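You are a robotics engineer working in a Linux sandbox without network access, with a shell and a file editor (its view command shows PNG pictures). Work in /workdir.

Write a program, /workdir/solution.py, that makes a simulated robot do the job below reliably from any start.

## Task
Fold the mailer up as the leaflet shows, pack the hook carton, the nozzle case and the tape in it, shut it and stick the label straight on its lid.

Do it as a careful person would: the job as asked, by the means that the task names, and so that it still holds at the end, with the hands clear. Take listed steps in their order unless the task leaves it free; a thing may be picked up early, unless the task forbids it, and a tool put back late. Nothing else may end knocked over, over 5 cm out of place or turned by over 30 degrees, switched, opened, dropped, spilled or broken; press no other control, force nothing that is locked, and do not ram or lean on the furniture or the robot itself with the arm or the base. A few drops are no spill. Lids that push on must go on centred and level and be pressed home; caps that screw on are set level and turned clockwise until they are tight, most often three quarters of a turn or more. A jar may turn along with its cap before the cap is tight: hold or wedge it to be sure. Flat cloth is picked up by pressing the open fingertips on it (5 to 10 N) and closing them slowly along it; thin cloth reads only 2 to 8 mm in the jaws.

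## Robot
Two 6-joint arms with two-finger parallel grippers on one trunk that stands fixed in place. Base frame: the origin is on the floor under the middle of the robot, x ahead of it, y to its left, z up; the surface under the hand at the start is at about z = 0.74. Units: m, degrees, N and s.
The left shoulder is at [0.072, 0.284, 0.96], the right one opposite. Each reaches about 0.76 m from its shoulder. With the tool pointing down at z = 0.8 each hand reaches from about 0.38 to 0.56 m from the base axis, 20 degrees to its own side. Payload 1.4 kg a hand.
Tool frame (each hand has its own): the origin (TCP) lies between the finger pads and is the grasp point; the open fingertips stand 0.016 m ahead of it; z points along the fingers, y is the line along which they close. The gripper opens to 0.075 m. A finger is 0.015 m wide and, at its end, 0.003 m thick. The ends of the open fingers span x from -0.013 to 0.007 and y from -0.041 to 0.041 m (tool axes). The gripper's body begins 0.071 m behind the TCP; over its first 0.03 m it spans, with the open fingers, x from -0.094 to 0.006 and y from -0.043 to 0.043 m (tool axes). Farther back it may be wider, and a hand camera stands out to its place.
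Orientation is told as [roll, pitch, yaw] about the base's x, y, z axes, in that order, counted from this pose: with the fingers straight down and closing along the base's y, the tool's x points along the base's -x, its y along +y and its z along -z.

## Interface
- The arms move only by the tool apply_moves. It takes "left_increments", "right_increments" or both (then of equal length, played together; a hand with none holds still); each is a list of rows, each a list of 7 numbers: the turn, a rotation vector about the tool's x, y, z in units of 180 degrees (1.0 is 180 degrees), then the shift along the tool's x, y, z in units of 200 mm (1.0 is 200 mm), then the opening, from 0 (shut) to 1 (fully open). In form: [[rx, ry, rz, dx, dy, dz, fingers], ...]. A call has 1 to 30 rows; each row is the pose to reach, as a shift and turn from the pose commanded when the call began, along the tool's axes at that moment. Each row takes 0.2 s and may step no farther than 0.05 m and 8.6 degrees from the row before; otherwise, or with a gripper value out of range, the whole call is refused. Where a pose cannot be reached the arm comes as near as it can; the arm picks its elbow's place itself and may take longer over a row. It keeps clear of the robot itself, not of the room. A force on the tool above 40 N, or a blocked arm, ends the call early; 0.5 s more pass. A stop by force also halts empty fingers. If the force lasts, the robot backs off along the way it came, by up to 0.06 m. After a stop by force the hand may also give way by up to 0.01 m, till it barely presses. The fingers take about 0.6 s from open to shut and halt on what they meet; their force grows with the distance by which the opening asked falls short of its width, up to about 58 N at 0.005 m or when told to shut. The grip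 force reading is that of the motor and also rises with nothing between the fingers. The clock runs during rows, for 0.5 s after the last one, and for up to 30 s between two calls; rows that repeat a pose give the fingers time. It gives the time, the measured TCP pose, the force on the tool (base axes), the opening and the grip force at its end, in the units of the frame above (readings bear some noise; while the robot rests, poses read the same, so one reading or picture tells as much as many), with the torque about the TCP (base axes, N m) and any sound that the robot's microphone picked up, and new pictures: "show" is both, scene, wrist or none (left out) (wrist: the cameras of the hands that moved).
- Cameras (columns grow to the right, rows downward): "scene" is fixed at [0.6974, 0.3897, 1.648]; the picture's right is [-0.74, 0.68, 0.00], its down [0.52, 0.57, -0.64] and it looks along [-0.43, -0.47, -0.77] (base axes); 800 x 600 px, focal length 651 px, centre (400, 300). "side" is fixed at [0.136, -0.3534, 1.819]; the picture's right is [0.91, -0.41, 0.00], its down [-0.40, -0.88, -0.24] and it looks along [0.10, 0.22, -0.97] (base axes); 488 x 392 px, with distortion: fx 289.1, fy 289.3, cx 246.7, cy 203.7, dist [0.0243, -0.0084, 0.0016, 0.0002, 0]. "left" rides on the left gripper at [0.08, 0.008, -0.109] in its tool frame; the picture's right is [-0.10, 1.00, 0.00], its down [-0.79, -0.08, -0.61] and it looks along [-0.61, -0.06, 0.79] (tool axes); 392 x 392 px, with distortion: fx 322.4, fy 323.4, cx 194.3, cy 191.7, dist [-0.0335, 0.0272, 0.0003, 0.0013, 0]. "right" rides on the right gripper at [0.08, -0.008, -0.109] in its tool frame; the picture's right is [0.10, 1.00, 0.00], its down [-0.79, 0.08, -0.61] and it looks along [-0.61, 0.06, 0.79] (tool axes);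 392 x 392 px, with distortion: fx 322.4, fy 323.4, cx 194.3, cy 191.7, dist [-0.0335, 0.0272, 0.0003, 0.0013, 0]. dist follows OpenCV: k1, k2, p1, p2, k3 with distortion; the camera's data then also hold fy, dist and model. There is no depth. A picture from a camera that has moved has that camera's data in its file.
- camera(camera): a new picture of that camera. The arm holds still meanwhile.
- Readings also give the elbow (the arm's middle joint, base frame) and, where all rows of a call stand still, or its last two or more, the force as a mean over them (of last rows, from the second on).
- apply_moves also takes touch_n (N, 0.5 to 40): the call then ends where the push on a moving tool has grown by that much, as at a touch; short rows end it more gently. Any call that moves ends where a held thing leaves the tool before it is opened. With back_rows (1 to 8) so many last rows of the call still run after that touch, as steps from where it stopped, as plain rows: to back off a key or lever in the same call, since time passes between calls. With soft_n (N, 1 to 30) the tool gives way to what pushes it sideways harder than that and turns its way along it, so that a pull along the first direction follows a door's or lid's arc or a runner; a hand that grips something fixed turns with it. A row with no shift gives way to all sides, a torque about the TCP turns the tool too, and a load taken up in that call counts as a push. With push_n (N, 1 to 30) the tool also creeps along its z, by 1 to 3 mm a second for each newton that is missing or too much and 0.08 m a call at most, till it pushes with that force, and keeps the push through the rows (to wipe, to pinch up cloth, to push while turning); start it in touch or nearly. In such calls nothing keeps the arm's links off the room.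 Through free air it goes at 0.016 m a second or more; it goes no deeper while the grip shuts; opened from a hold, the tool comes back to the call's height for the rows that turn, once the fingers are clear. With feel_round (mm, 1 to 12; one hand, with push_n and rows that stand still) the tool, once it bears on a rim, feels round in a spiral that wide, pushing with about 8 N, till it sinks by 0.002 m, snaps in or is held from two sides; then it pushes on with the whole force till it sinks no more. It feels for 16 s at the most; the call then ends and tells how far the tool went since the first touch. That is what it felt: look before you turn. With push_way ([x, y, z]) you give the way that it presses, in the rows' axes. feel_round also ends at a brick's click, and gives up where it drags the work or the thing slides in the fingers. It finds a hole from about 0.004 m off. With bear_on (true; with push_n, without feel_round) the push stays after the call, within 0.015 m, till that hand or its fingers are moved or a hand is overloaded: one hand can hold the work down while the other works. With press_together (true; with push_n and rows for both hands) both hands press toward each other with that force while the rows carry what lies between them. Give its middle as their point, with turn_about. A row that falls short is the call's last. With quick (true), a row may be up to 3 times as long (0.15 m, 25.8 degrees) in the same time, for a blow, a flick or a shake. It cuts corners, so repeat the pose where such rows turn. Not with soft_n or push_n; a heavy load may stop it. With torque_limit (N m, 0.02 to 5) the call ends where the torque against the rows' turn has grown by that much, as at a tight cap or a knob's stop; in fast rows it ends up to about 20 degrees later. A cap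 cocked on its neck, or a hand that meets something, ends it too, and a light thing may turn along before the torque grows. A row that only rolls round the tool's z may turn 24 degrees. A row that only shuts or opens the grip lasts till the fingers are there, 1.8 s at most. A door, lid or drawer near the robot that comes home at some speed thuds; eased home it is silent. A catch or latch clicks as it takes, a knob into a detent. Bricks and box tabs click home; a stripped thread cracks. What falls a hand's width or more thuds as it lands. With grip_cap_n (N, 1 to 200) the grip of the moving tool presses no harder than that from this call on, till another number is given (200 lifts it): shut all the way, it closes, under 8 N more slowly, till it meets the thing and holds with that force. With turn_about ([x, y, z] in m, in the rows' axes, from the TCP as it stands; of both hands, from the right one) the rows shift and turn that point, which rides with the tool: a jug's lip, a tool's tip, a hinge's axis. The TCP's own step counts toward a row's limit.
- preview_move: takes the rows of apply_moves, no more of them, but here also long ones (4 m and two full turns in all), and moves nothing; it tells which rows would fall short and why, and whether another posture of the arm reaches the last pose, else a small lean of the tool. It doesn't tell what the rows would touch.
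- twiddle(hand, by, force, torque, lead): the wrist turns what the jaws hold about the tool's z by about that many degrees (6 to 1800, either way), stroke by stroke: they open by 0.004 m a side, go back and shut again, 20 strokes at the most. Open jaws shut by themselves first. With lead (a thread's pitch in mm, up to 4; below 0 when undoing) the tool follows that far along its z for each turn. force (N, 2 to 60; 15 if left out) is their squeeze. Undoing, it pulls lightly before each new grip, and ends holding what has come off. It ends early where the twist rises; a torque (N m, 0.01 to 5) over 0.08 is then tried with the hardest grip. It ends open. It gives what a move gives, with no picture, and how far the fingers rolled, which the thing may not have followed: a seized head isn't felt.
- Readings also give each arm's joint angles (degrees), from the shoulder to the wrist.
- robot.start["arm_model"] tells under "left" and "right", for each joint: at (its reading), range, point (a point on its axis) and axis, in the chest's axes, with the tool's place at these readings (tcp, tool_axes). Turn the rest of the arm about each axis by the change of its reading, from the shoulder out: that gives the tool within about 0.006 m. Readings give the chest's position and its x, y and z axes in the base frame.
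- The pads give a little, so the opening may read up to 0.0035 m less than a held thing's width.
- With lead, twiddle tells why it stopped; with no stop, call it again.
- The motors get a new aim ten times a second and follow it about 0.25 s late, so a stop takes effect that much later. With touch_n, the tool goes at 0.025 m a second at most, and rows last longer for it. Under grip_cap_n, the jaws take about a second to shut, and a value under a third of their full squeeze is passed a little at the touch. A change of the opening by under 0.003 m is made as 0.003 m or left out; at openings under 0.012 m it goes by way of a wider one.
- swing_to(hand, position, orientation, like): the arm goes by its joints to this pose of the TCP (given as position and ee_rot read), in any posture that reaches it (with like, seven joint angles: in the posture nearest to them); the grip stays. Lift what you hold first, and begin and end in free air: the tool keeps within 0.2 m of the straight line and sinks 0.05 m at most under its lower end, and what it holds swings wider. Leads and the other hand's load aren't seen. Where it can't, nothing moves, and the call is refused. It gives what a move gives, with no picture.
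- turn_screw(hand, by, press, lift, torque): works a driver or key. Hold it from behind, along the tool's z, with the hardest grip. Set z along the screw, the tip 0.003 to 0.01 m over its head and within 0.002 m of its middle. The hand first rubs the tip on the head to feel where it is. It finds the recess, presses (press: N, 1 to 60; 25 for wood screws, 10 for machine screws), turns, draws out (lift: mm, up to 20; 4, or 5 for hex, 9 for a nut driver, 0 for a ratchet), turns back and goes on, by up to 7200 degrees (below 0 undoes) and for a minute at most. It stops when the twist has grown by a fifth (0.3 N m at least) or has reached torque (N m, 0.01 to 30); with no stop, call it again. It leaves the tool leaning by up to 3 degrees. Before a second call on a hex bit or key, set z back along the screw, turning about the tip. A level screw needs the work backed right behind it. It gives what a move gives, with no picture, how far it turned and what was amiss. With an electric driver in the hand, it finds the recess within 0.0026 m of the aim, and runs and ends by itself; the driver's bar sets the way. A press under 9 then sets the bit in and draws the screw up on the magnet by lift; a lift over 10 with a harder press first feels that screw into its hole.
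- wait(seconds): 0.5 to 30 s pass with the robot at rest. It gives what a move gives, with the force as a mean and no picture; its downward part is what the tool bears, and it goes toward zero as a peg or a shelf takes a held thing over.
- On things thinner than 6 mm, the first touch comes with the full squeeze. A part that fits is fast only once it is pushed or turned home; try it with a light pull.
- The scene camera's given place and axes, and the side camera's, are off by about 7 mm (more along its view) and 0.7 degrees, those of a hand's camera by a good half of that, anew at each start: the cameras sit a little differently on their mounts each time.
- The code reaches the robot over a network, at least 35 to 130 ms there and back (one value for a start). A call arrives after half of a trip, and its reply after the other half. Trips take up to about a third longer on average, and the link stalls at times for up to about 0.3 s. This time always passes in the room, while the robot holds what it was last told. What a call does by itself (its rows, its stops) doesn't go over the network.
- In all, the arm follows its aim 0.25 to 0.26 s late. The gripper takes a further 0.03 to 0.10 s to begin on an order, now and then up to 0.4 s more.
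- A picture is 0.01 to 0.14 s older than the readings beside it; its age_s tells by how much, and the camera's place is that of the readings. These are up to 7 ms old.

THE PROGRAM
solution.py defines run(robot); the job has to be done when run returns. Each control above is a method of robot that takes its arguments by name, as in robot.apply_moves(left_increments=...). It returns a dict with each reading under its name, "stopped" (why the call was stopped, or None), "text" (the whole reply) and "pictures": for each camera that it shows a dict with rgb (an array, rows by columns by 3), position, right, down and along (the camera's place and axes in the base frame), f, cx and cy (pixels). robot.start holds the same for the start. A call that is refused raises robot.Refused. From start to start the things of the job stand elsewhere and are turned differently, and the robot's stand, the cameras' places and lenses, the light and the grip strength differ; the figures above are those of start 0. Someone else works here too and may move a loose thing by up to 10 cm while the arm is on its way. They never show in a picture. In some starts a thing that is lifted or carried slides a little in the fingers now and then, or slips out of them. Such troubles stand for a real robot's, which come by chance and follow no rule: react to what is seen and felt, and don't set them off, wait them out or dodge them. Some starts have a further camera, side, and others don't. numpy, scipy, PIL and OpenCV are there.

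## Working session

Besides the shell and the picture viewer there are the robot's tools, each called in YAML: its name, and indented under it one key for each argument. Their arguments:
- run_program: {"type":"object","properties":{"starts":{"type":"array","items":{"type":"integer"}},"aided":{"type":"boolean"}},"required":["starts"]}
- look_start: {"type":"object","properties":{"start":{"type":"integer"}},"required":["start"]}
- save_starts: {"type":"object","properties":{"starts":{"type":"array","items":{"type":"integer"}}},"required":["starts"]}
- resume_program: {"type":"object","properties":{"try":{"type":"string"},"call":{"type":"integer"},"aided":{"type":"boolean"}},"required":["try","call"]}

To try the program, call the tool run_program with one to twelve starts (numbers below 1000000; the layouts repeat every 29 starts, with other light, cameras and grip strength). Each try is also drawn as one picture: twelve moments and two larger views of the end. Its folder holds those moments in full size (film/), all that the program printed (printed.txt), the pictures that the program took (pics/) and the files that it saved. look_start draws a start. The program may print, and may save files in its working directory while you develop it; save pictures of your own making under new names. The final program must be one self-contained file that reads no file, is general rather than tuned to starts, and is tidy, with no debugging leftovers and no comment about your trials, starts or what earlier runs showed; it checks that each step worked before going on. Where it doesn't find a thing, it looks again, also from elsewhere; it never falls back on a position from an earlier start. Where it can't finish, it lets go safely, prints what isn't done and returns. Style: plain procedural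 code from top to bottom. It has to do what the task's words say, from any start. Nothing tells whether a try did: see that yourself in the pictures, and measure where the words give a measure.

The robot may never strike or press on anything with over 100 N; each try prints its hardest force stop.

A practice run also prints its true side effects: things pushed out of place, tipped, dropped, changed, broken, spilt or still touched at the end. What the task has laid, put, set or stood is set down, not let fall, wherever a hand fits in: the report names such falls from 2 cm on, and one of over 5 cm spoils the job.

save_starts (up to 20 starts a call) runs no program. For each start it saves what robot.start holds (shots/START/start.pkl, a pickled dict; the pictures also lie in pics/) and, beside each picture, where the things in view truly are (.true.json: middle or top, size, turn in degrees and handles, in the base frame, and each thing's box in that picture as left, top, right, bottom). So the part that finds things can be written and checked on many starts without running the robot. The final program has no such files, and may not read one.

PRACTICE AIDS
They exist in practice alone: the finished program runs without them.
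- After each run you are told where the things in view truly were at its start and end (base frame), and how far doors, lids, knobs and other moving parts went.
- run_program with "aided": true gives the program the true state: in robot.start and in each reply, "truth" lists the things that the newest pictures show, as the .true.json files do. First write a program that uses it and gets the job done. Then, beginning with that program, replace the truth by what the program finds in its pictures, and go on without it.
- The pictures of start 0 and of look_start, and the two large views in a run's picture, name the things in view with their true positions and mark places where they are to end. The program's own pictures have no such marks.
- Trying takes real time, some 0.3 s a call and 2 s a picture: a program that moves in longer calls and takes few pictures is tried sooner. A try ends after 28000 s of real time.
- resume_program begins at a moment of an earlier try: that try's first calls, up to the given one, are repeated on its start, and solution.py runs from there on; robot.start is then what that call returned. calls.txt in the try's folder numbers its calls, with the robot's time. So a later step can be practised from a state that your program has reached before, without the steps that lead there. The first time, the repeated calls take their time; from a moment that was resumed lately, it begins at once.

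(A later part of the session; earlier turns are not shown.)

```bash
cd /workdir && cat src/d_spot.py src/g_pack.py src/z_run.py; cat dev/devlib.py dev/e4.py
```

```text
# ---------------------------------------------------------------- seeing the other things

def patch(u0, u1, v0, v1):
    return np.array([(u0, v0), (u1, v0), (u1, v1), (u0, v1)], float)


def disc(radius):
    return radius * np.array([turn(Z, angle)[:2, 0] for angle in range(0, 360, 15)])


FEEDER = 75  # height of the label on it, mm
LABEL = patch(-45.5, 45.5, -50, 50)
# For each thing the height of its top (mm), the yaws to try, and for each shade the patches that it covers or shuns.
LOOKS = {
    "label": (FEEDER, range(-60, 61, 3), {"white": [(LABEL * 1.25, -1), (LABEL, 1)],
                                          "dark": [(patch(-15, 95, -58, 58), 1), (LABEL, 0)]}),
    "hook carton": (20, range(0, 360, 5), {"green": [(patch(-44, 44, 3, 30), -0.5), (patch(-37.5, 37.5, 8, 24), 1)],
                                           "white": [(patch(-37.5, 37.5, -24, 8), 1)]}),
    "nozzle case": (20, range(0, 180, 5), {"blue": [(patch(-31, 31, -20, 20), 1), (patch(-25, 25, -14, 14), -1)],
                                           "white": [(patch(-25, 25, -14, 14), 1)]}),
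    "tape": (20, [0], {"yellow": [(disc(40), -0.3), (disc(24.5), 1), (disc(15), -1)]})}
# The arm's heading inward and the hand's yaw and lean for looking round; each view has a part behind the fingers.
LOOK_ROUND = [(-15, 0, 25), (-15, 0, 0), (15, 0, 15), (45, 0, 0), (0, -90, 0), (-30, -90, 25), (-30, -60, 15),
              (-30, -90, 0), (-30, 60, 0)]


def shades(rgb, seen):
    """How far each spot of a top view has each shade, from 0 to 1."""
    (r, g, b), least = rgb.transpose(2, 0, 1), rgb.min(-1)
    ramps = {"green": 7 * (g - np.maximum(r, 1.2 * b)) / (g + 20) - 0.4,
             "blue": 7 * (b - r) / (b + 20) - 1.7,
             "yellow": np.minimum(7 * (g - b - 0.7 * np.abs(r - g)) / (g + 20) - 1.4, g / 60 - 1.2),
             "white": 2 * least / (np.percentile(least[seen], 99.8) + 1) - 0.8,
             "dark": 4 - 5 * rgb.mean(-1) / (np.percentile(rgb[seen], 60) + 1)}
    return {shade: np.float32(np.clip(ramp, 0, 1) * seen) for shade, ramp in ramps.items()}


def spot(view, name, centre, half, cell):
    """Slide a thing's stencils over a top view. Gives how well they fit at best (0 to 1), and its x, y and yaw there."""
    height, yaws, stencils = LOOKS[name]
    masked = np.dstack([view.rgb, np.uint8(~robot_mask(view)) * 255])
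    top, _ = top_view(view._replace(rgb=masked), centre, TABLE + height / 1000, half, cell)
    seen, best = top[..., 3] > 250, (0, None)
    if seen.sum() < 100:
        return best
    shade = shades(top[..., :3], seen)
    for yaw in yaws:
        score = 1
        for colour, patches in stencils.items():
            middle = int(max(np.linalg.norm(outline, axis=1).max() for outline, _ in patches) / 1000 / cell) + 2
            stencil = np.zeros((8 * middle + 4,) * 2, np.float32)
            for outline, weight in patches:
                corners = (outline @ turn(Z, yaw)[:2, :2].T / 1000 / cell + middle) * 4 + 1.5
                cv2.fillPoly(stencil, [np.int32(corners[:, ::-1] * 16)], weight, shift=4)
            stencil = cv2.resize(stencil, None, fx=0.25, fy=0.25, interpolation=cv2.INTER_AREA)
            cover = cv2.filter2D(shade[colour], -1, stencil / stencil[stencil > 0].sum(), borderType=cv2.BORDER_CONSTANT)
            score = score * np.maximum(cover, 0) ** (1 / len(stencils))
        if score.max() > best[0]:
            index = np.array(np.unravel_index(score.argmax(), score.shape))
            best = (score.max(), np.r_[centre[:2] + (index - len(score) // 2) * cell, yaw])
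    return best


def search(name, views=None):
    """Rough x, y and yaw of a thing, from the fixed cameras or else from a hand that looks round."""
    hand, cell, enough = ("left", 0.005, 0.65) if name == "label" else ("right", 0.003, 0.5)
    s = SIGN[hand]
    for sight in [None] + LOOK_ROUND:
        if sight:
            R = turn(Z, -s * sight[0])
            travel({hand: ([0.06, 0.3 * s, 1.0] + 0.25 * R[:, 0], R @ stance(s * sight[1], sight[2]), JAW)})
            views = [look(camera) for camera in (hand, *S.fixed)]
        views = views or [look(camera) for camera in S.fixed]
        score, pose = max((spot(view, name, np.array([0.58, 0.27 * s]), 0.42, cell) for view in views),
                          key=lambda found: found[0])
        print("search", name, "%.2f" % score)  #dev
        if score > enough:
            if sight:
                park(hand)
            return pose
    raise Failed("the %s is not found" % name)


def fit_label(view, pose, height, held=False):
    """Put the label's edges on those in the picture; of a held label, which slopes, only its far part.

    Gives its x, y and yaw, the height of its far edge (mm) and the share of the edges that was found.
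    """
    marks = np.array([(u, 50 * s, 0, 0, s, 0) for u in np.arange(-9 if held else -42, 44, 3) for s in (1, -1)] +
                     [(u, v, 0, np.sign(u), 0, 0) for u in (-45.5, 45.5)[held:] for v in range(-46, 47, 3)])
    white = cv2.GaussianBlur(np.float32(view.rgb).min(-1), (0, 0), 0.7)
    white[robot_mask(view)] = np.nan
    guess, x = np.r_[pose[:2] * 1000, height + TABLE * 1000, pose[2]], np.zeros(5)

    def pixels(x, out, aside=0):
        points = marks[:, None, :3] + out[..., None] * marks[:, None, 3:] + aside * np.cross(marks[:, None, 3:], Z)
        points[..., 2] = held * (10 + x[4]) * (45.5 - points[..., 0]) / 100
        return project(view.camera, (points @ turn(Z, guess[3] + x[3]).T + guess[:3] + x[:3]) / 1000)

    for span in (30, 16, 8, 4, 3)[not held:]:
        offsets = np.arange(-span - 1, span + 6.01, 0.5)
        line = cv2.remap(white, np.float32(pixels(x, offsets)), None, cv2.INTER_LINEAR, borderValue=np.nan)
        drop = np.nan_to_num(line[:, :-14] - np.max([line[:, 4:-10], line[:, 9:-5], line[:, 14:]], 0))
        shift, strength = peak(drop / np.nanmax(np.append(line, 1)), offsets[2:-12])
        use = strength > 0.15
        if use.sum() < 15:
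            return pose, height, 0
        found = pixels(x, shift[:, None])
        along = pixels(x, shift[:, None], 1) - found
        across = along[..., ::-1] * [1, -1] / np.linalg.norm(along, axis=-1, keepdims=True)

        def misses(x):
            return ((pixels(x, np.zeros(1)) - found) * across).sum((1, 2))[use]

        firm = 0.002 * span ** 2
        x = robust_steps(misses, x, np.diag([0.002, 0.002, firm * (1 + 20 * held), 0.01, firm / 2]), span / 4)[0]
    state = guess + x[:4]
    S.slope = x[4]  #dev
    return np.r_[state[:2] / 1000, state[3]], state[2] - TABLE * 1000, (np.abs(misses(x)) < 1).sum() / len(marks)


# ---------------------------------------------------------------- packing

# Length and width of each thing, and how far to the right of the mailer's middle it goes (mm).
GOODS = {"hook carton": (75, 48, -49), "nozzle case": (62, 40, 0), "tape": (49, 49, 52)}
BESIDE = (-40, 215, 125)  # where the hand passes the standing lid on its way between tray and mailer
Grasp = namedtuple("Grasp", "p R lean by_ends width over")


def heading_of(place):
    return np.degrees(np.arctan2(place[1] + 0.3, place[0] - 0.06))


def choose_grasp(name, place):
    """A way to take a thing at this x, y and yaw by two sides, and the place from which the hand then sees it.

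    The hand leans as it has to under the standing lid; the less it leans, the nearer to its end it takes the thing.
    Where need be it comes a little askew, and the jaws turn the thing straight. The last resort is an upright hand.
    """
    yaws = [heading_of(place) + k for k in (0, 20, -20, 40, -40, 65, -65, 90, -90)] if name == "tape" else [place[2], place[2] + 180]
    choices = []
    for skews, leans in (((0,), (32, 36, 40, 28, 24)), ((12, -12, 22, -22), (32, 40, 48, 24)),
                         ((0, 12, -12, 22, -22), (18, 12)), ((0, -12, 12), (0,))):
        choices += [(yaw, skew, lean, False) for skew in skews for lean in leans for yaw in yaws]
        if name == "nozzle case" and skews == (0,):
            choices += [(yaw + 90, 0, lean, True) for lean in (32, 36, 40, 24, 16) for yaw in yaws]
    grasps = []
    for yaw, skew, lean, by_ends in choices:
        R, ahead = turn(Z, yaw + skew) @ stance(0, lean), min(2, 1.3 * lean - 39) - 0.4 * (GOODS[name][0] - 62)
        ahead = 4 if name == "tape" or by_ends or not lean else ahead
        tip = np.r_[place[:2], TABLE + 0.011] + ahead / 1000 * turn(Z, yaw)[:, 0]
        for sight in (turn(Z, yaw + skew) @ stance(0, angle) for angle in (lean, lean / 2, 0)):
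            grasps.append(Grasp(tip - R @ TIP, R, lean, by_ends, GOODS[name][0 if by_ends else 1], (tip - 0.115 * sight[:, 2], sight)))
    return within_reach("right", [([(grasp.p, grasp.R), grasp.over], grasp) for grasp in grasps], name)


def holds(width):
    return abs(S.last["right_opening"] * 1000 - width + 1) < 6


def pick(name):
    """Find a thing, take it gently by two sides and lift it. Gives the grasp, or None if it was missed.

    A thing that only an upright hand reaches is just turned across the arm's way, for the next attempt.
    """
    place = search(name)
    for _ in range(4):
        grasp = choose_grasp(name, place)
        travel({"right": (*grasp.over, JAW)})
        before, (score, place) = place, spot(look("right"), name, place, 0.13, 0.001)
        print("close look %.2f" % score, None if place is None else (place - before) * [1000, 1000, 1])  #dev
        if score < 0.35:
            park("right")
            place = search(name)
        elif np.linalg.norm((place - before)[:2]) < 0.015:
            break
    else:
        raise Failed("the %s is not seen well enough" % name)
    grasp = choose_grasp(name, place)
    judge(name, place)  #dev
    p, R, opening = grasp.p, grasp.R, min(JAW, grasp.width / 1000 + 0.027)
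    travel({"right": (*grasp.over, JAW)})
    go("right", p + Z * 0.025, R, opening, step=0.025)
    go("right", p, R, step=0.008)
    go("right", p, R, 0, rest=6, grip_cap_n=12)
    rep("gripped %d %s" % (grasp.lean, grasp.by_ends), "right")  #dev
    if not grasp.lean:
        R = turn(Z, heading_of(place) - 55) @ DOWN
        go("right", p + Z * 0.002, R)
    elif holds(grasp.width):
        go("right", p + Z * 0.04, R, step=0.015)
        go("right", *grasp.over)
        return grasp if holds(grasp.width) else None
    go("right", *aim("right"), opening, rest=2)
    go("right", p + Z * 0.1, R)
    return None


def set_down(u, v, axes, opening):
    """Lower the held thing the last bit, let go and take the hand out.

    The fingertips stay level with the neighbours' tops; lower down they would shove those under the lid's wing.
    """
    trace("right", [((u, v, 18), axes)], step=0.005)
    rep("down", "right")  #dev
    trace("right", [((u, v, 18), axes, opening)], rest=2)
    trace("right", [((u, v, 32), axes, opening)], step=0.008)
    trace("right", [((u - 3, v * 0.7, 60), axes, opening), ((u - 15, v * 0.6, 115), axes, opening)])


def put_in(name, grasp):
    """Take the held thing to its place in the mailer; beside a wall the hand leans away from it. False if it is lost."""
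    length, _, v = GOODS[name]
    axes = stance(-90, 0, grasp.lean) if grasp.by_ends else leaning(-v / 4.7, grasp.lean)
    u = 0 if grasp.by_ends else min(46 - length / 2, 1.3 * grasp.lean - 35)
    travel({"right": at("right", BESIDE, axes)})
    trace("right", [((u - 15, v * 0.6, 110), axes)])
    if not holds(grasp.width):
        return False
    trace("right", [((u, v * 0.7, 60), axes), ((u, v, 28), axes)], step=0.015)
    held = holds(grasp.width)
    set_down(u, v, axes, grasp.width + 4)
    return held


def put_right(name, u, v, yaw):
    """Take a thing that has dropped into the mailer by its sides again, and move it to its place."""
    _, width, goal = GOODS[name]
    tip, slope = np.clip(u, -7, 10), np.tan(np.radians(yaw))
    v, opening = v + (tip - u) * slope, min(75, width * np.hypot(1, slope) + 16 * abs(slope) + 12)
    v = np.clip(v, opening / 2 - 80, 80 - opening / 2)
    axes = leaning(-v / 4.7, 32)
    travel({"right": at("right", (tip - 12, v * 0.6, 115), axes, opening)})
    trace("right", [((tip, v * 0.7, 60), axes, opening), ((tip, v, 36), axes, opening)], step=0.015)
    trace("right", [((tip, v, 15), axes, opening)], step=0.005)
    rep("beside", "right")  #dev
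    if tip_height("right") < 21:
        trace("right", [((tip, v, 13), axes)], rest=6, grip_cap_n=12)
    rep("regripped", "right")  #dev
    if holds(width):
        end, upright = min(tip + 7 - u, 16), leaning(-goal / 4.7, 32)
        trace("right", [((tip, v, 20), axes), ((end, goal, 24), upright)], step=0.01)
        return set_down(end, goal, upright, width + 5)
    trace("right", [((tip, v, 15), axes, opening)], rest=2)
    trace("right", [((tip, v, 36), axes, opening), ((tip, v * 0.7, 60), axes, opening), ((tip - 12, v * 0.6, 115), axes, opening)])


def seen_inside(name):
    """A thing's u, v (mm) and yaw in the mailer, mirrored as for the right hand; None if it is not in it."""
    views = locate("right", viewpoint="above")
    score, place = max((spot(view, name, S.pose, 0.11, 0.002) for view in views.values()), key=lambda found: found[0])
    print("packed", name, "%.2f" % score, None if place is None else local(np.r_[place[:2], TABLE])[:2])  #dev
    show_items()  #dev
    if score < 0.2:
        return None
    u, v = (place - S.pose)[:2] @ turn(Z, S.pose[2])[:2, :2] * [1000, -1000]
    yaw = 0 if name == "tape" else (S.pose[2] - place[2] + 90) % 180 - 90
    return (u, v, yaw) if abs(u) < 38 and abs(v) < 70 else None


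def in_the_way(name, u, v, yaw):
    """Whether a thing would hinder the flap, a wing or the next thing, and lies so that it can be taken again."""
    length, _, goal = GOODS[name]
    return abs(yaw) < 40 and (u - length / 2 < -45 or abs(v) > 57 or name != "tape" and abs(v - goal) > 11)


def pack_thing(name):
    """Tells whether it got in."""
    grasp = pick(name)
    if not grasp:
        return False
    brought = put_in(name, grasp)
    place = seen_inside(name)
    for _ in range(2):
        if place and in_the_way(name, *place):
            put_right(name, *place)
            place = seen_inside(name)
    return brought or place is not None


def pack():
    for name in GOODS:
        for _ in range(5):
            packed = pack_thing(name)
            park("right")
            if packed:
                break
        else:
            raise Failed("the %s does not get into the mailer" % name)


# ---------------------------------------------------------------- the job

def withdraw():
    """Let go of whatever the hands hold and take them clear."""
    for hand in HANDS:
        try:
            let_go(hand, min(75, S.last[hand + "_opening"] * 1000 + 20), 50)
            p, R = aim(hand)
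            go(hand, np.r_[p[:2], max(p[2], TABLE + 0.16)], R)
            park(hand)
        except S.robot.Refused:
            print("The %s hand could not be taken clear." % hand)


def run(robot):
    steps = [(find_mailer, "finding the mailer"), (raise_walls, "raising the front and back wall"),
             (prepare_sides, "folding the ears in"), (lock_sides, "locking the side walls"), (pack, "packing"),
             (crease_lid, "folding the flap and the wings"), (close, "shutting the lid"), (label, "labelling")]
    begin(robot)
    for index, (step, _) in enumerate(steps):
        try:
            step()
        except (Failed, robot.Refused) as reason:
            withdraw()
            print("Stopped: %s. Not done: %s." % (reason, ", ".join(name for _, name in steps[index:])))
            return
    print("The mailer is folded, packed, shut and labelled.")
# ---------------------------------------------------------------- dev only
import pickle, time, os
np.set_printoptions(precision=1, suppress=True, linewidth=200)
LOG = []
_print0 = print; _OUT = []
def print(*a, **k):
    if not _OUT: _OUT.append(open("out.txt", "w"))
    _print0(*a, **k, file=_OUT[0], flush=True)
_T0 = time.time()
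_look0 = look
def look(name):
    r = S.robot.camera(camera=name)
    v = View(name, hand_camera(name, reading(name)) if name in HANDS else S.fixed[name], balanced(r["pictures"][name]["rgb"]), {h: (*where(h), S.last[h + "_opening"]) for h in HANDS})
    S.truth = r.get("truth")
    LOG.append(dict(tag=getattr(S, "tag", ""), name=name, cam=tuple(v.camera), rgb=r["pictures"][name]["rgb"], truth=S.truth, t=S.last["t"], hands={h: (*where(h), S.last[h + "_opening"]) for h in HANDS}, pose=getattr(S, "pose", None), folds=dict(getattr(S, "folds", {}))))
    return v
def dump():
    pickle.dump(LOG, open("log.pkl", "wb"))
class Counting:
    def __init__(self, robot, n=0): self.r = robot; self.n = n; self.start = robot.start
    def __getattr__(self, k):
        f = getattr(self.r, k)
        if k == "Refused": return f
        def g(**kw):
            self.n += 1
            return f(**kw)
        return g
def checkpoint(name):
    d = {k: v for k, v in vars(S).items() if k != "robot"}
    d["last"] = {k: v for k, v in d["last"].items() if k != "pictures"}
    d["fixed"] = {k: tuple(v) for k, v in S.fixed.items()}; d["mount"] = {k: tuple(v) for k, v in S.mount.items()}
    d["calls"] = S.robot.n
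    pickle.dump(d, open(f"ck_{name}.pkl", "wb"))
    print("CK", name, "call", S.robot.n, "t", S.last["t"], "wall %.0f" % (time.time() - _T0))
def restore(robot, path):
    vars(S).update(pickle.load(open(path, "rb")))
    S.fixed = {k: Camera(*v) for k, v in S.fixed.items()}; S.mount = {k: Camera(*v) for k, v in S.mount.items()}
    S.robot = Counting(robot, S.calls); S.heard = []
    if not hasattr(S, "play"): S.play = {n: (2, 0.5) if n in HANDS else (1, 0.03) for n in (*HANDS, *S.fixed)}
def local(p):
    o, A = frame_of(S.pose)
    return A.T @ (p - o) * 1000
def rep(tag, *hands):
    o, A = frame_of(S.pose)
    for h in hands or HANDS:
        p, R = where(h); pa, Ra = aim(h)
        print(tag, h[0], "tip", local(p + R @ TIP), "lag", A.T @ (p + R @ TIP - pa - Ra @ TIP) * 1000, "rot", A.T @ turn_of(R @ Ra.T), "F", A.T @ S.last[h + "_ft_force"], "op %.1f" % (S.last[h + "_opening"] * 1000), S.last["stopped"] or "", *[l for l in S.last["text"].split("\n") if "reach" in l or "sound" in l or "click" in l])
def angles(tag, *cams):
    S.tag = tag; T = {}
    for c in cams or ("scene",):
        look(c)
        T.update({t["name"]: t for t in S.truth or []})
    m = T.get("mailer")
    short = lambda n: "".join(w[0] for w in n.split()[1:]).upper()
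    print(tag, "TRUE", m and (np.round(np.array(m["centre"]) * 1000), m["yaw"] + 90, m["tilt"]), " ".join("%s=%.0f" % (short(n), t["now"]) for n, t in sorted(T.items()) if "now" in t and abs(t["now"]) > 1))
    return T
def tell(tag, *hands):
    T = {t["name"]: t for t in S.last.get("truth") or []}
    m = T.get("mailer")
    short = lambda n: "".join(w[0] for w in n.split()[1:]).upper()
    print(tag, "t%.0f" % S.last["t"], m and ((local(np.array(m["centre"]))[:2]), "%.0f" % (m["yaw"] + 90 - S.pose[2]), m["tilt"]), " ".join("%s=%.0f" % (short(n), t["now"]) for n, t in sorted(T.items()) if "now" in t and abs(t["now"]) > 1))
    for h in hands: rep("   ", h)
    return T
_move0 = move
def move(ways, **kw):
    for h, way in ways.items():
        r = [round(room(h, *read_pose(h, *w[:2]))) for w in way]
        if min(r) < 3: print("ROOM", h, r)
    ok = _move0(ways, **kw)
    if not ok:
        print("SHORT", S.stopped, [l for l in S.last["text"].split("\n") if "reach" in l])
        S.shorts = getattr(S, "shorts", 0) + 1
        if S.shorts > 9: raise Failed("too many stops")
    return ok
_send0 = send
def send(rows, **kw):
    r = _send0(rows, **kw)
    if r: print("STOP", r[:70])
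    for l in S.last["text"].split("\n"):
        if any(k in l for k in ("sound", "click", "heard", "thud")): print("SOUND", l)
    return r
FULL = {"front": "front wall", "back": "back wall", "lid": "lid", "flap": "tuck flap"}
for _h in HANDS: FULL.update({_h + " front ear": _h + " front ear", _h + " back ear": _h + " back ear", _h + " wing": _h + " lid wing", _h + " outer": _h + " outer wall", _h + " top": _h + " wall top", _h + " inner": _h + " inner wall"})
def preview(hand, stops):
    p0, R0 = S.command[hand]; rows = []
    for st in stops:
        p, R, op = at(hand, *st); p, R = read_pose(hand, p, R)
        rows.append([*(turn_of(R0.T @ R) / 180), *(R0.T @ (p - p0) / 0.2), op / JAW])
    return S.robot.preview_move(**{hand + "_increments": rows})

def peek(tag, cam, *hands):
    S.tag = tag; look(cam)
    short = lambda n: "".join(w[0] for w in n.split()[1:]).upper()
    print(tag, " ".join("%s=%.1f" % (short(t["name"]), t["now"]) for t in sorted(S.truth or [], key=lambda t: t["name"]) if "now" in t and abs(t["now"]) > 2))
    for h in hands: rep("    ", h)
import sys
SH = {k: "".join(w[0] for w in k.split()).upper() if " " in k else k for k in FULL}
def recent(n=4): return {t["name"]: t for e in LOG[-n:] for t in e["truth"] or []}
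def truth_pose(T):
    A, B, yaws = [], [], []
    for k, uv in (("front", (-54, 0)), ("back", (54, 0)), ("left outer", (0, 93.3)), ("right outer", (0, -93.3))):
        if "mailer " + FULL[k] in T: A.append(uv); B.append(np.array(T["mailer " + FULL[k]]["pivot"][:2]) * 1000)
    if "mailer" in T: A.append((0, 0)); B.append(np.array(T["mailer"]["centre"][:2]) * 1000); yaws.append((T["mailer"]["yaw"] + 180) % 180 - 90)
    for k in ("front", "back", "lid", "flap"):
        if "mailer " + FULL[k] in T: a = np.array(T["mailer " + FULL[k]]["axis"]); a = a * np.sign(a[1]); yaws.append(np.degrees(np.arctan2(-a[0], a[1])))
    if not A and "mailer lid" in T and getattr(S, "folds", {}).get("back", 0) > 87: A.append((54, 0)); B.append(np.array(T["mailer lid"]["pivot"][:2]) * 1000)
    if not A or not yaws: return None
    yaw = np.mean(yaws); return np.r_[(np.array(B) - np.array(A) @ turn(Z, yaw)[:2, :2].T).mean(0) / 1000, yaw]
def gauged(p, yaw):
    m, g = S.anchor, S.gauge
    return np.r_[m[:2] + g[:2] + turn(Z, g[2])[:2, :2] @ (np.array(p[:2]) - m[:2]), yaw + g[2]]
_locate0 = locate
def locate(*hands, **kw):
    f = sys._getframe(1); S.tag = "%s:%d" % (f.f_code.co_name, f.f_lineno - f.f_code.co_firstlineno)
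    before, old = S.pose, dict(S.folds)
    try: return _locate0(*hands, **kw)
    finally:
        n = len(S.fixed) + 2; T = recent(n); tp = truth_pose(T)
        for e in LOG[-n:]: e["worked"] = dict(kw.get("worked", ())); e["fit"] = S.state; e["locked"] = set(S.locked)
        err = "" if tp is None or not hasattr(S, "gauge") else (S.pose - gauged(tp, tp[2])) * [1000, 1000, 1]
        tr = {k: T["mailer " + n]["now"] for k, n in FULL.items() if "mailer " + n in T}
        show = [k for k in HINGES if k in kw.get("worked", ()) or abs(S.folds[k] - old[k]) > 3 or k in tr and abs(tr[k] - S.folds[k]) > 4]
        d = turn(Z, -before[2])[:2, :2] @ (S.pose - before)[:2] * 1000
        print(S.tag, "c%d t%.0f" % (S.robot.n, S.last["t"]), "(%.0f %.0f %.0f)" % (*S.pose[:2] * 1000, S.pose[2]), "moved %.0f %.0f %.0f" % (*d, S.pose[2] - before[2]), "err", err, "tilt %.1f" % np.hypot(*S.state[3:5]), "sh %.2f" % S.share,
              " ".join("%s=%.0f%s" % (SH[k], S.folds[k], "/%.0f" % tr[k] if k in tr else "") for k in show))
def judge(name, place):
    t = recent(1).get(name)
    if t: e = place - gauged(t["centre"], t["yaw"] + (90 if name == "label" else 0)); print("  spot error", e[:2] * 1000, "%.0f" % ((e[2] + 90) % 180 - 90))
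def show_items():
    T = recent(); m = truth_pose(T); line = ""
    for n in GOODS:
        if n in T and m is not None:
            t = T[n]; q = turn(Z, -m[2]) @ (np.array(t["centre"]) - [*m[:2], TABLE]) * 1000
            if abs(q[1]) < 120: line += " %s %.0f %.0f %.0f y%.0f t%.0f" % (n[:4], *q, (t["yaw"] - m[2] + 90) % 180 - 90, t["tilt"])
    print("  items", line)
def lab(tag, *cams):
    S.tag = tag
    for c in cams: look(c)
    T = recent(len(cams) or 1); t = T.get("label"); f = T.get("mailer lid")
    if t and f and np.hypot(*(np.array(t["centre"]) - f["pivot"])[:2]) < 0.12:
        a = np.array(f["axis"]) * np.sign(f["axis"][1]); yw = np.degrees(np.arctan2(-a[0], a[1]))
        d = turn(Z, -yw) @ (np.array(t["centre"]) - f["pivot"]) * 1000 + [54, 0, 0]
        print(tag, "TRUE label", d, "yaw %.0f" % (t["yaw"] + 90 - yw), "tilt", t["tilt"], "z", (np.array(t["foot_top_z"]) - TABLE) * 1000, "lid", f["now"])
    else: print(tag, t and (t["centre"], t["yaw"], t["tilt"], t["foot_top_z"]))
def first(robot):
    begin(Counting(robot)); find_mailer(); S.tag = "start"
    tp = truth_pose(recent(len(S.fixed)))
    if tp is not None: S.anchor, S.gauge = tp, S.pose - tp; print("gauge", S.gauge * [1000, 1000, 1], "pose", S.pose * [1000, 1000, 1])
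def chain(robot, begin_at=0, stop_at=99, ck=None):
    try:
        if ck: restore(robot, ck)
        else: first(robot); checkpoint("0")
        for i, stage in list(enumerate(STAGES))[begin_at:stop_at]:
            stage(); checkpoint(str(i + 1)); _print0(i + 1, S.robot.n, end="; ")
    except Failed as e: print("FAILED", e); _print0("FAILED", e)
    except Exception:
        import traceback; print(traceback.format_exc()); _print0("ERROR", traceback.format_exc()[-300:])
    finally: dump()
STAGES = [raise_walls, prepare_sides, lock_sides, pack, crease_lid, close, label]
def revive(robot, run, ck, tag, calls):
    """State of an earlier try just after the locate with this tag."""
    restore(robot, "/workdir/runs/%s/ck_%s.pkl" % (run, ck)); S.robot.n = calls
    e = [e for e in pickle.load(open("/workdir/runs/%s/log.pkl" % run, "rb")) if e["tag"] == tag][-1]
    S.last = robot.start if "left_position" in robot.start else robot.wait(seconds=0.5)
    S.pose = e["pose"]; p, R, op = at("left", *VIEWPOINTS["side"])
    S.command = {"left": read_pose("left", p, R), "right": reading("right")}; S.opening = {"left": op, "right": 0}
    st = e["fit"]; S.pose, S.folds, S.locked = np.r_[st[:2] / 1000, st[5]], dict(zip(HINGES, st[6:])), e["locked"]
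def run(robot):
    chain(robot)
```

```bash
cd /workdir && cat src/e_walls.py src/f_sides.py
```

```text
# ---------------------------------------------------------------- front and back wall

def ear_grip(wall, angle, bend, slant, opening=0.0, back=0.0):
    """Stop that pinches the ear of the front or back wall, the hand slanting toward the wall's upper edge."""
    s = 1 if wall == "back" else -1
    uv = np.array([92 * s, 113]) + back * turn(Z, -s * slant)[:2, 1]
    return grip("left %s ear" % wall, {wall: angle, "left %s ear" % wall: bend}, uv, s * slant, opening)


def carry(hand, way, **options):
    """Go through (mailer's pose, stop) pairs, taking the mailer along."""
    waypoints = []
    for pose, stop in way:
        S.pose = np.array(pose, float)
        waypoints.append(at(hand, *stop))
    move({hand: waypoints}, **options)


def pinches_card(hand):
    return 0.0008 < S.last[hand + "_opening"] < 0.014


def take_ear(wall, slant):
    """Pry the right ear of a flat wall off the table and pinch it."""
    u, ear = 78 if wall == "back" else -78, "right %s ear" % wall
    pin = stance(-90, 5 if wall == "back" else 15, 20)
    point, axes, _ = ear_grip(wall, 0, 45, slant)
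    locate("left")
    hold("left", u, 55, pin)
    locate("right")
    for _ in range(3):
        if S.folds[ear] < 14:
            lift_edge("right", u, 139.5, 49.5)
        trace("right", [(point + [0, 55, 35], axes, 34)])
        low = feel_table("right", (point + [0, 52, 0], axes, 34)) + 5
        higher = max(low, polar(S.folds[ear], 49.5)[1] - point[2])
        print("ear floor %.1f" % (low - 5))  #dev
        trace("right", [(point + [0, 52, higher + 2], axes, 34)])
        if trace("right", [(point + [0, 26, higher], axes, 34), (point + [0, 0, max(low, 3)], axes, 34)], step=0.013):
            trace("right", [(point + [0, 0, max(low - 3, 0)], axes, 0)], rest=3)
            rep("ear", "right")  #dev
            if pinches_card("right"):
                trace("left", [((u, 55, 70), pin)])
                return park("left")
        trace("right", [(point + [0, 12, low + 3], axes, 34), (point + [0, 52, low + 8], axes, 34), (point + [0, 55, 45], axes, 34)])
        locate("right", worked={ear: 22})
    raise Failed("the %s wall's ear is not caught" % wall)


def raise_back_wall(y):
    """Carry the blank by the ear to where the hand has room, take a new grip and fold the wall well over."""
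    trace("right", [ear_grip("back", angle, 50, 0) for angle in (0, 15, 30, 42, 54)], step=0.015)
    carry("right", [((0.35, y, -15), ear_grip("back", 54, 50, 0))], step=0.015)
    pause(2)
    trace("right", [ear_grip("back", 40, 45, 0), ear_grip("back", 26, 34, 0)], step=0.015)
    trace("right", [ear_grip("back", 26, 34, 0, 20)], rest=2)
    locate("left", worked={"back": 23, "right back ear": 28})
    park("left")
    trace("right", [ear_grip("back", 24, 40, 40, 20)])
    trace("right", [ear_grip("back", 24, 40, 40)], rest=3)
    rep("ear", "right")  #dev
    way = [((x, y, yaw), ear_grip("back", angle, bend, 40)) for angle, bend, x, yaw in [
        (40, 48, 0.35, -12), (60, 40, 0.36, -8), (80, 20, 0.38, -4), (100, 0, 0.39, 0), (120, -8, 0.39, 0),
        (135, -12, 0.39, 0), (143, -13, 0.39, 0)]]
    carry("right", way, step=0.015)
    pause(3)
    carry("right", way[:2:-1] + [((max(0.43, S.edge + 0.105), y, 13 + 50 * y), ear_grip("back", 86, 10, 40))], step=0.015)
    trace("right", [ear_grip("back", 86, 10, 40, 25)], rest=3)
    trace("right", [ear_grip("back", 86, 10, 40, 25, 55)])
    trace("right", [((-5, 195, 115), stance(-20, 12, 18), 55)])
    locate("right", worked={"back": 77, "right back ear": 3, "right wing": -10})
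    if S.folds["back"] < 60:
        raise Failed("the back wall does not stand")


def raise_front_wall(y):
    """Fold the front wall over by its ear, stand it upright and hand it to the left hand."""
    way = [((x, y, yaw + 50 * y), ear_grip("front", angle, bend, 45)) for angle, bend, x, yaw in [
        (30, 45, 0.43, 14), (60, 30, 0.41, 14), (80, 15, 0.39, 14), (100, 3, 0.37, 14), (120, -6, 0.35, 18)]]
    carry("right", way, step=0.015)
    pause(5)
    carry("right", [way[-2], ((S.home, y, 0), ear_grip("front", 92, 15, 45))], step=0.015)
    locate("left", worked={"front": 90, "right front ear": 10, "back": 72})
    if S.folds["front"] < 55:
        raise Failed("the front wall does not stand")
    take_front_wall("left")
    let_go("right", 25, 55)
    trace("right", [((-60, 190, 130), stance(0, 3, 25), 25)])


def raise_walls():
    point, axes, _ = ear_grip("back", 0, 45, 0)
    for _ in range(3):
        if room("right", *at("right", point + [0, 55, 35], axes)[:2]) > 7:
            break
        drag_blank()
        see_blank()
    take_ear("back", 0)
    y = free_y("walls", [(0.35, -15), (0.43, 14), (0.35, 18)], -0.11, 0.09)
    raise_back_wall(y)
    take_ear("front", 45)
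    raise_front_wall(y)


# ---------------------------------------------------------------- ears and side walls

def let_go(hand, opening, back):
    """Take the load off, open the jaws so wide and draw them back so far (mm)."""
    p, R = where(hand)
    go(hand, p, R)
    go(hand, p, R, opening / 1000, rest=2, grip_cap_n=200)
    go(hand, p - R[:, 2] * back / 1000, R)


def turned(hand, point, axis, angle):
    """Waypoint that turns the hand about a line of the mailer's frame."""
    origin, frame = frame_of(S.pose)
    centre, spin, (p, R) = origin + frame @ point / 1000, turn(frame @ axis, angle), aim(hand)
    return centre + spin @ (p - centre), spin @ R, S.opening[hand]


def tilt_front_wall(hand, angle):
    move({hand: [turned(hand, [-54, 0, 1.5], Y, angle - S.folds["front"])]}, swing=3)
    S.folds["front"] = angle


def shift_mailer(hand, pose):
    """Take the load off the mailer, which this hand holds, and slide it to a new pose."""
    for _ in range(2):
        go(hand, *where(hand))
    p, R = where(hand)
    spin = turn(Z, pose[2] - S.pose[2])
    go(hand, frame_of(pose)[0] + spin @ (p - frame_of(S.pose)[0]), spin @ R, step=0.015, swing=4)
    S.pose = np.array(pose, float)
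    go(hand, *where(hand))


def take_front_wall(hand):
    angle = S.folds["front"]
    ahead, z = polar(angle, 46.5)
    point, axes = np.array([-54 - ahead, 60, z]), stance(-90, 90 - angle, 26)
    trace(hand, [(point - 60 * axes[:, 2] + [0, 0, 50], axes, 45), (point - 50 * axes[:, 2], axes, 45)])
    trace(hand, [(point, axes, 45)], step=0.02)
    trace(hand, [(point, axes, 0)], rest=3)
    if not pinches_card(hand):
        raise Failed("the front wall is not caught")


def insist(hand, stop, most=30):
    """Make up for what the arm gives under a springy load at this stop."""
    for _ in range(2):
        extra = -lag(hand)
        trace(hand, [(stop[0] + extra * min(1, most / np.linalg.norm(extra)), *stop[1:])], step=0.01)


# The hand's stance at each bend of an ear; behind the back ear it leans far out, to pass under the lid's wing.
EAR_STANCES = {"back": {0: (0, 0, 58), 45: (15, 14, 61), 65: (32, 36, 58), 81: (38, 52, 46), 97: (32, 54, 30), 138: (15, 51, 24)},
               "front": {0: (-45, 20, 20), 45: (0, 25, 35), 90: (-15, 28, 35), 138: (-60, 10, 45)}}


def fold_ear(hand, wall, peak):
    """Push an ear round from behind with the shut fingertips, so far that it springs back to square.

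    They slide toward the ear's end meanwhile, so that their friction keeps the wall drawn upright.
    """
    def stop(bend, along, off=5):
        R, p = placings({wall: upright, "left %s ear" % wall: bend})["left %s ear" % wall]
        stances = EAR_STANCES[wall]
        angles = [np.interp(bend, list(stances), column) for column in zip(*stances.values())]
        return R @ [83 if wall == "back" else -83, 90 + along, -off] + p, stance(*angles), 0

    upright = S.folds[wall] if wall == "front" else (S.folds[wall] + 85) / 2
    first = min(S.folds["%s %s ear" % (hand, wall)], 60)
    point, axes, _ = stop(first, 30, off=22)
    trace(hand, [(point + [0, 40, 70], axes), (point + [0, 35, 5], axes), (point, axes)])
    way = [stop(bend, np.interp(bend, [0, 70, peak], [32, 28, 40])) for bend in np.linspace(first, peak, 10)]
    trace(hand, way, step=0.015)
    insist(hand, way[-1])
    pause(3)
    trace(hand, [stop(125, 43), stop(105, 48), stop(90, 52), stop(70, 45, off=14)], step=0.015)
    point, axes, _ = stop(70, 45, off=14)
    trace(hand, [(point + [0, 45, 60], axes)])


LOCKED_SIDE = {"outer": 89.6, "top": 81, "inner": 98.5, "front ear": 89.5, "back ear": 89.5}


def on_inner_wall(outer, roll, along, u=0.0):
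    """Point on the outer face of the left inner wall, so far from its crease."""
    R, p = placings({"left outer": outer, "left top": roll / 2, "left inner": roll / 2})["left inner"]
    return R @ [u, 165.1 + along, 0] + p


def leaning(out, ahead):
    """Axes of a tool that points ahead and keeps its pads level along u."""
    return turn(X, -out) @ stance(0, ahead)


def raise_side(hand):
    """Take the flat side panel up by its cut edge and crease its outer wall, which springs half way back."""
    def edge(out, z):
        return (0, 227.3 + out, z), stance(0, 3, 8), 55, 1

    def face(outer, roll, along, out, ahead, opening):
        return on_inner_wall(outer, roll, along) + [0, 0, floor - 1], leaning(out, ahead), opening, 1

    trace(hand, [((20, 220, 130), stance(0, 3, 25), 55), edge(10, 50)])
    floor = feel_table(hand, edge(10, 0))
    trace(hand, [edge(9, floor - 0.5), edge(-14, floor - 0.5)], step=0.005)
    trace(hand, [face(3, 10, 48, 8, 3, 55), face(8, 20, 48, 12, 3, 55), face(15, 25, 48, 20, 3, 55)], step=0.02)
    trace(hand, [face(30, 30, 48, 35, 10, 55), face(45, 30, 48, 40, 15, 50), face(60, 30, 48, 40, 20, 45),
                 face(75, 30, 48, 40, 25, 45), face(90, 35, 48, 40, 25, 45)], step=0.02)
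    trace(hand, [face(60, 20, 48, 40, 20, 45), face(30, 10, 55, 45, 15, 55), face(25, 0, 90, 45, 15, 55)], step=0.02)


def pinch_ears(hand):
    """Stand the back wall up by its ear, then take both ears of this side where their ends meet.

    A light pinch that slides down them draws the back wall the rest of the way.
    """
    def on_ear(angle, v, opening, back=0):
        R, p = placings({"back": angle})["back"]
        axes = turn(Y, 90 - angle) @ leaning(0, 44)
        return R @ [81, v, 23] + p - back * axes[:, 2], axes, opening

    axes, angle = leaning(0, 40), S.folds["back"]
    trace(hand, [((0, 190, 170), leaning(20, 25), 28), ((-5, 94, 130), leaning(0, 30), 28)])
    if angle < 80:
        trace(hand, [on_ear(angle, 94, 28, 60)])
        trace(hand, [on_ear(angle, 94, 28)], step=0.02)
        trace(hand, [on_ear(angle, 91, 0)], rest=3)
        trace(hand, [on_ear(a, 90, 0) for a in np.linspace(angle, 92, 5)[1:]])
        trace(hand, [on_ear(88, 92, 28)], rest=2)
        locate(worked={"back": 78, hand + " back ear": 78})
    else:
        trace(hand, [((14, 94, 80), axes, 28)])
    trace(hand, [((11, 93, 22), axes, 28)], step=0.015)
    trace(hand, [((11, 90, 22), axes, 0)], rest=6, grip_cap_n=8)
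    level = where(hand)[0][2] - (86.5 - S.folds["back"]) / 900
    for _ in range(6):
        missing = where(hand)[0][2] - level
        if missing < 0.001:
            break
        go(hand, aim(hand)[0] - Z * (missing + 0.001), aim(hand)[1], step=0.004)
    locate(worked={"back": 87, hand + " back ear": 91, hand + " front ear": 91})
    go(hand, *aim(hand), rest=3, grip_cap_n=200)
    lean_on(hand)


def straddle_side(hand):
    """Push the side wall up and over the ears, and open the jaws astride it. Tells whether it stayed upright.

    The inner finger keeps moving inward while the jaws open, or its friction would drag the wall back out.
    """
    def face(outer, roll, along, out, ahead):
        axes = leaning(out, ahead)
        return on_inner_wall(outer, max(roll, bent), along, -10) + 3 * axes[:, 1], axes, 0, -1

    bent = S.folds[hand + " top"] + S.folds[hand + " inner"] - 8
    under = face(np.clip(S.folds[hand + " outer"] - 17, 8, 25), 3, 45, 40, 15)
    clear = under[0][1] + 24
    trace(hand, [((-10, clear, 120), leaning(35, 15), 0), ((-10, clear, under[0][2] + 2), leaning(35, 15), 0), under])
    trace(hand, [face(25, 8, 45, 50, 15), face(45, 15, 45, 50, 15), face(70, 20, 40, 45, 20), face(90, 35, 35, 35, 28),
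                 face(90, 60, 34, 18, 28), face(90, 80, 34, -4, 28)], step=0.02)
    trace(hand, [((-10, v, 77), leaning(-8, 28), opening, -1) for v, opening in np.linspace((57, 10), (41, 70), 7)], rest=1)
    trace(hand, [((-10, 43, 58), leaning(0, 28), 68, -1)], step=0.008)
    rep("astride", hand)  #dev
    return lag(hand)[1] < 8


def roll_side(hand):
    """Roll the side wall in and squeeze it. A light pinch that slides down then draws the tabs home."""
    axes = leaning(0, 28)
    for _ in range(3):
        if straddle_side(hand):
            break
        trace(hand, [((-10, 110, 130), axes, 68)])
        locate(hand, worked={hand + " outer": 40, hand + " top": 55, hand + " inner": 5})
    else:
        raise Failed("the %s side wall does not stay up" % hand)
    trace(hand, [((-10, 49, 43), axes, 56, -1)], step=0.008)
    trace(hand, [((-8, v, z), axes, opening, -1) for v, z, opening in ((59, 31, 42), (73, 22, 26))], step=0.008)
    S.heard.clear()
    for u, z in ((-8, 24), (0, 18), (-12, 20), (0, 16)):
        trace(hand, [((u, 90, z), axes, 0)], rest=3, grip_cap_n=200)
        rep("squeezed", hand)  #dev
        if pinches_card(hand):
            trace(hand, [((u, 90, z - 2), axes, 0)], rest=3, grip_cap_n=10)
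            trace(hand, [((u, 90, 2), axes, 0)], step=0.004)
        if "click" in S.heard:
            locked = {hand + " " + panel: angle for panel, angle in LOCKED_SIDE.items()}
            S.folds.update(locked, front=89.5, back=89)
            return S.locked.update(locked)
        trace(hand, [((u, 86, 26), axes, 30)], step=0.008)
    raise Failed("the %s side wall does not lock" % hand)


def hold_side(hand):
    """Pinch the finished side wall, the hand leaning well back out of the other one's way."""
    axes = leaning(0, 44)
    trace(hand, [((-5, 90, 20), leaning(0, 28), 24)], rest=2, grip_cap_n=200)
    trace(hand, [((8, 90, 22), axes, 24)])
    trace(hand, [((8, 90, 22), axes, 0)], rest=3)
    lean_on(hand)


def prepare_side(hand):
    """Fold both ears of a side in and take its wall off the table, while the other hand holds the front wall."""
    locate(hand, worked={"front": 81})
    for wall in ("back", "front"):
        ear = "%s %s ear" % (hand, wall)
        for peak in (146, 154, 160):
            fold_ear(hand, wall, peak)
            locate(hand, worked={ear: 79, "back": 65})
            if S.folds[ear] > 67:
                break
        else:
            raise Failed("the %s does not stay in" % ear)
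    for _ in range(3):
        raise_side(hand)
        locate(hand, worked={hand + " outer": 43, hand + " top": 6})
        if S.folds[hand + " outer"] > 25:
            return
    raise Failed("the %s side wall does not come up" % hand)


def prepare_sides():
    tilt_front_wall("left", 82)
    shift_mailer("left", (S.home, free_y("right side", [(S.home, 0)], -0.09, 0.12), 0))
    lean_on("left")
    prepare_side("right")
    park("right")
    shift_mailer("left", (S.home, free_y("left side", [(S.home, 0)], -0.15, 0.06), 0))
    locate("right")
    take_front_wall("right")
    let_go("left", 45, 70)
    lean_on("right")
    prepare_side("left")


def lock_sides():
    tilt_front_wall("right", 87)
    locate("left", worked={"front": 87})
    pinch_ears("left")
    let_go("right", 45, 70)
    locate("right", worked={"front": 88})
    roll_side("right")
    hold_side("right")
    let_go("left", 28, 80)
    locate("left")
    roll_side("left")
    let_go("left", 30, 80)
    park("left")
    shift_mailer("right", (0.39, free_y("box", [(0.39, 0)], -0.01, 0.04), 0))
    let_go("right", 30, 80)
    locate("right")
    park("right")
```

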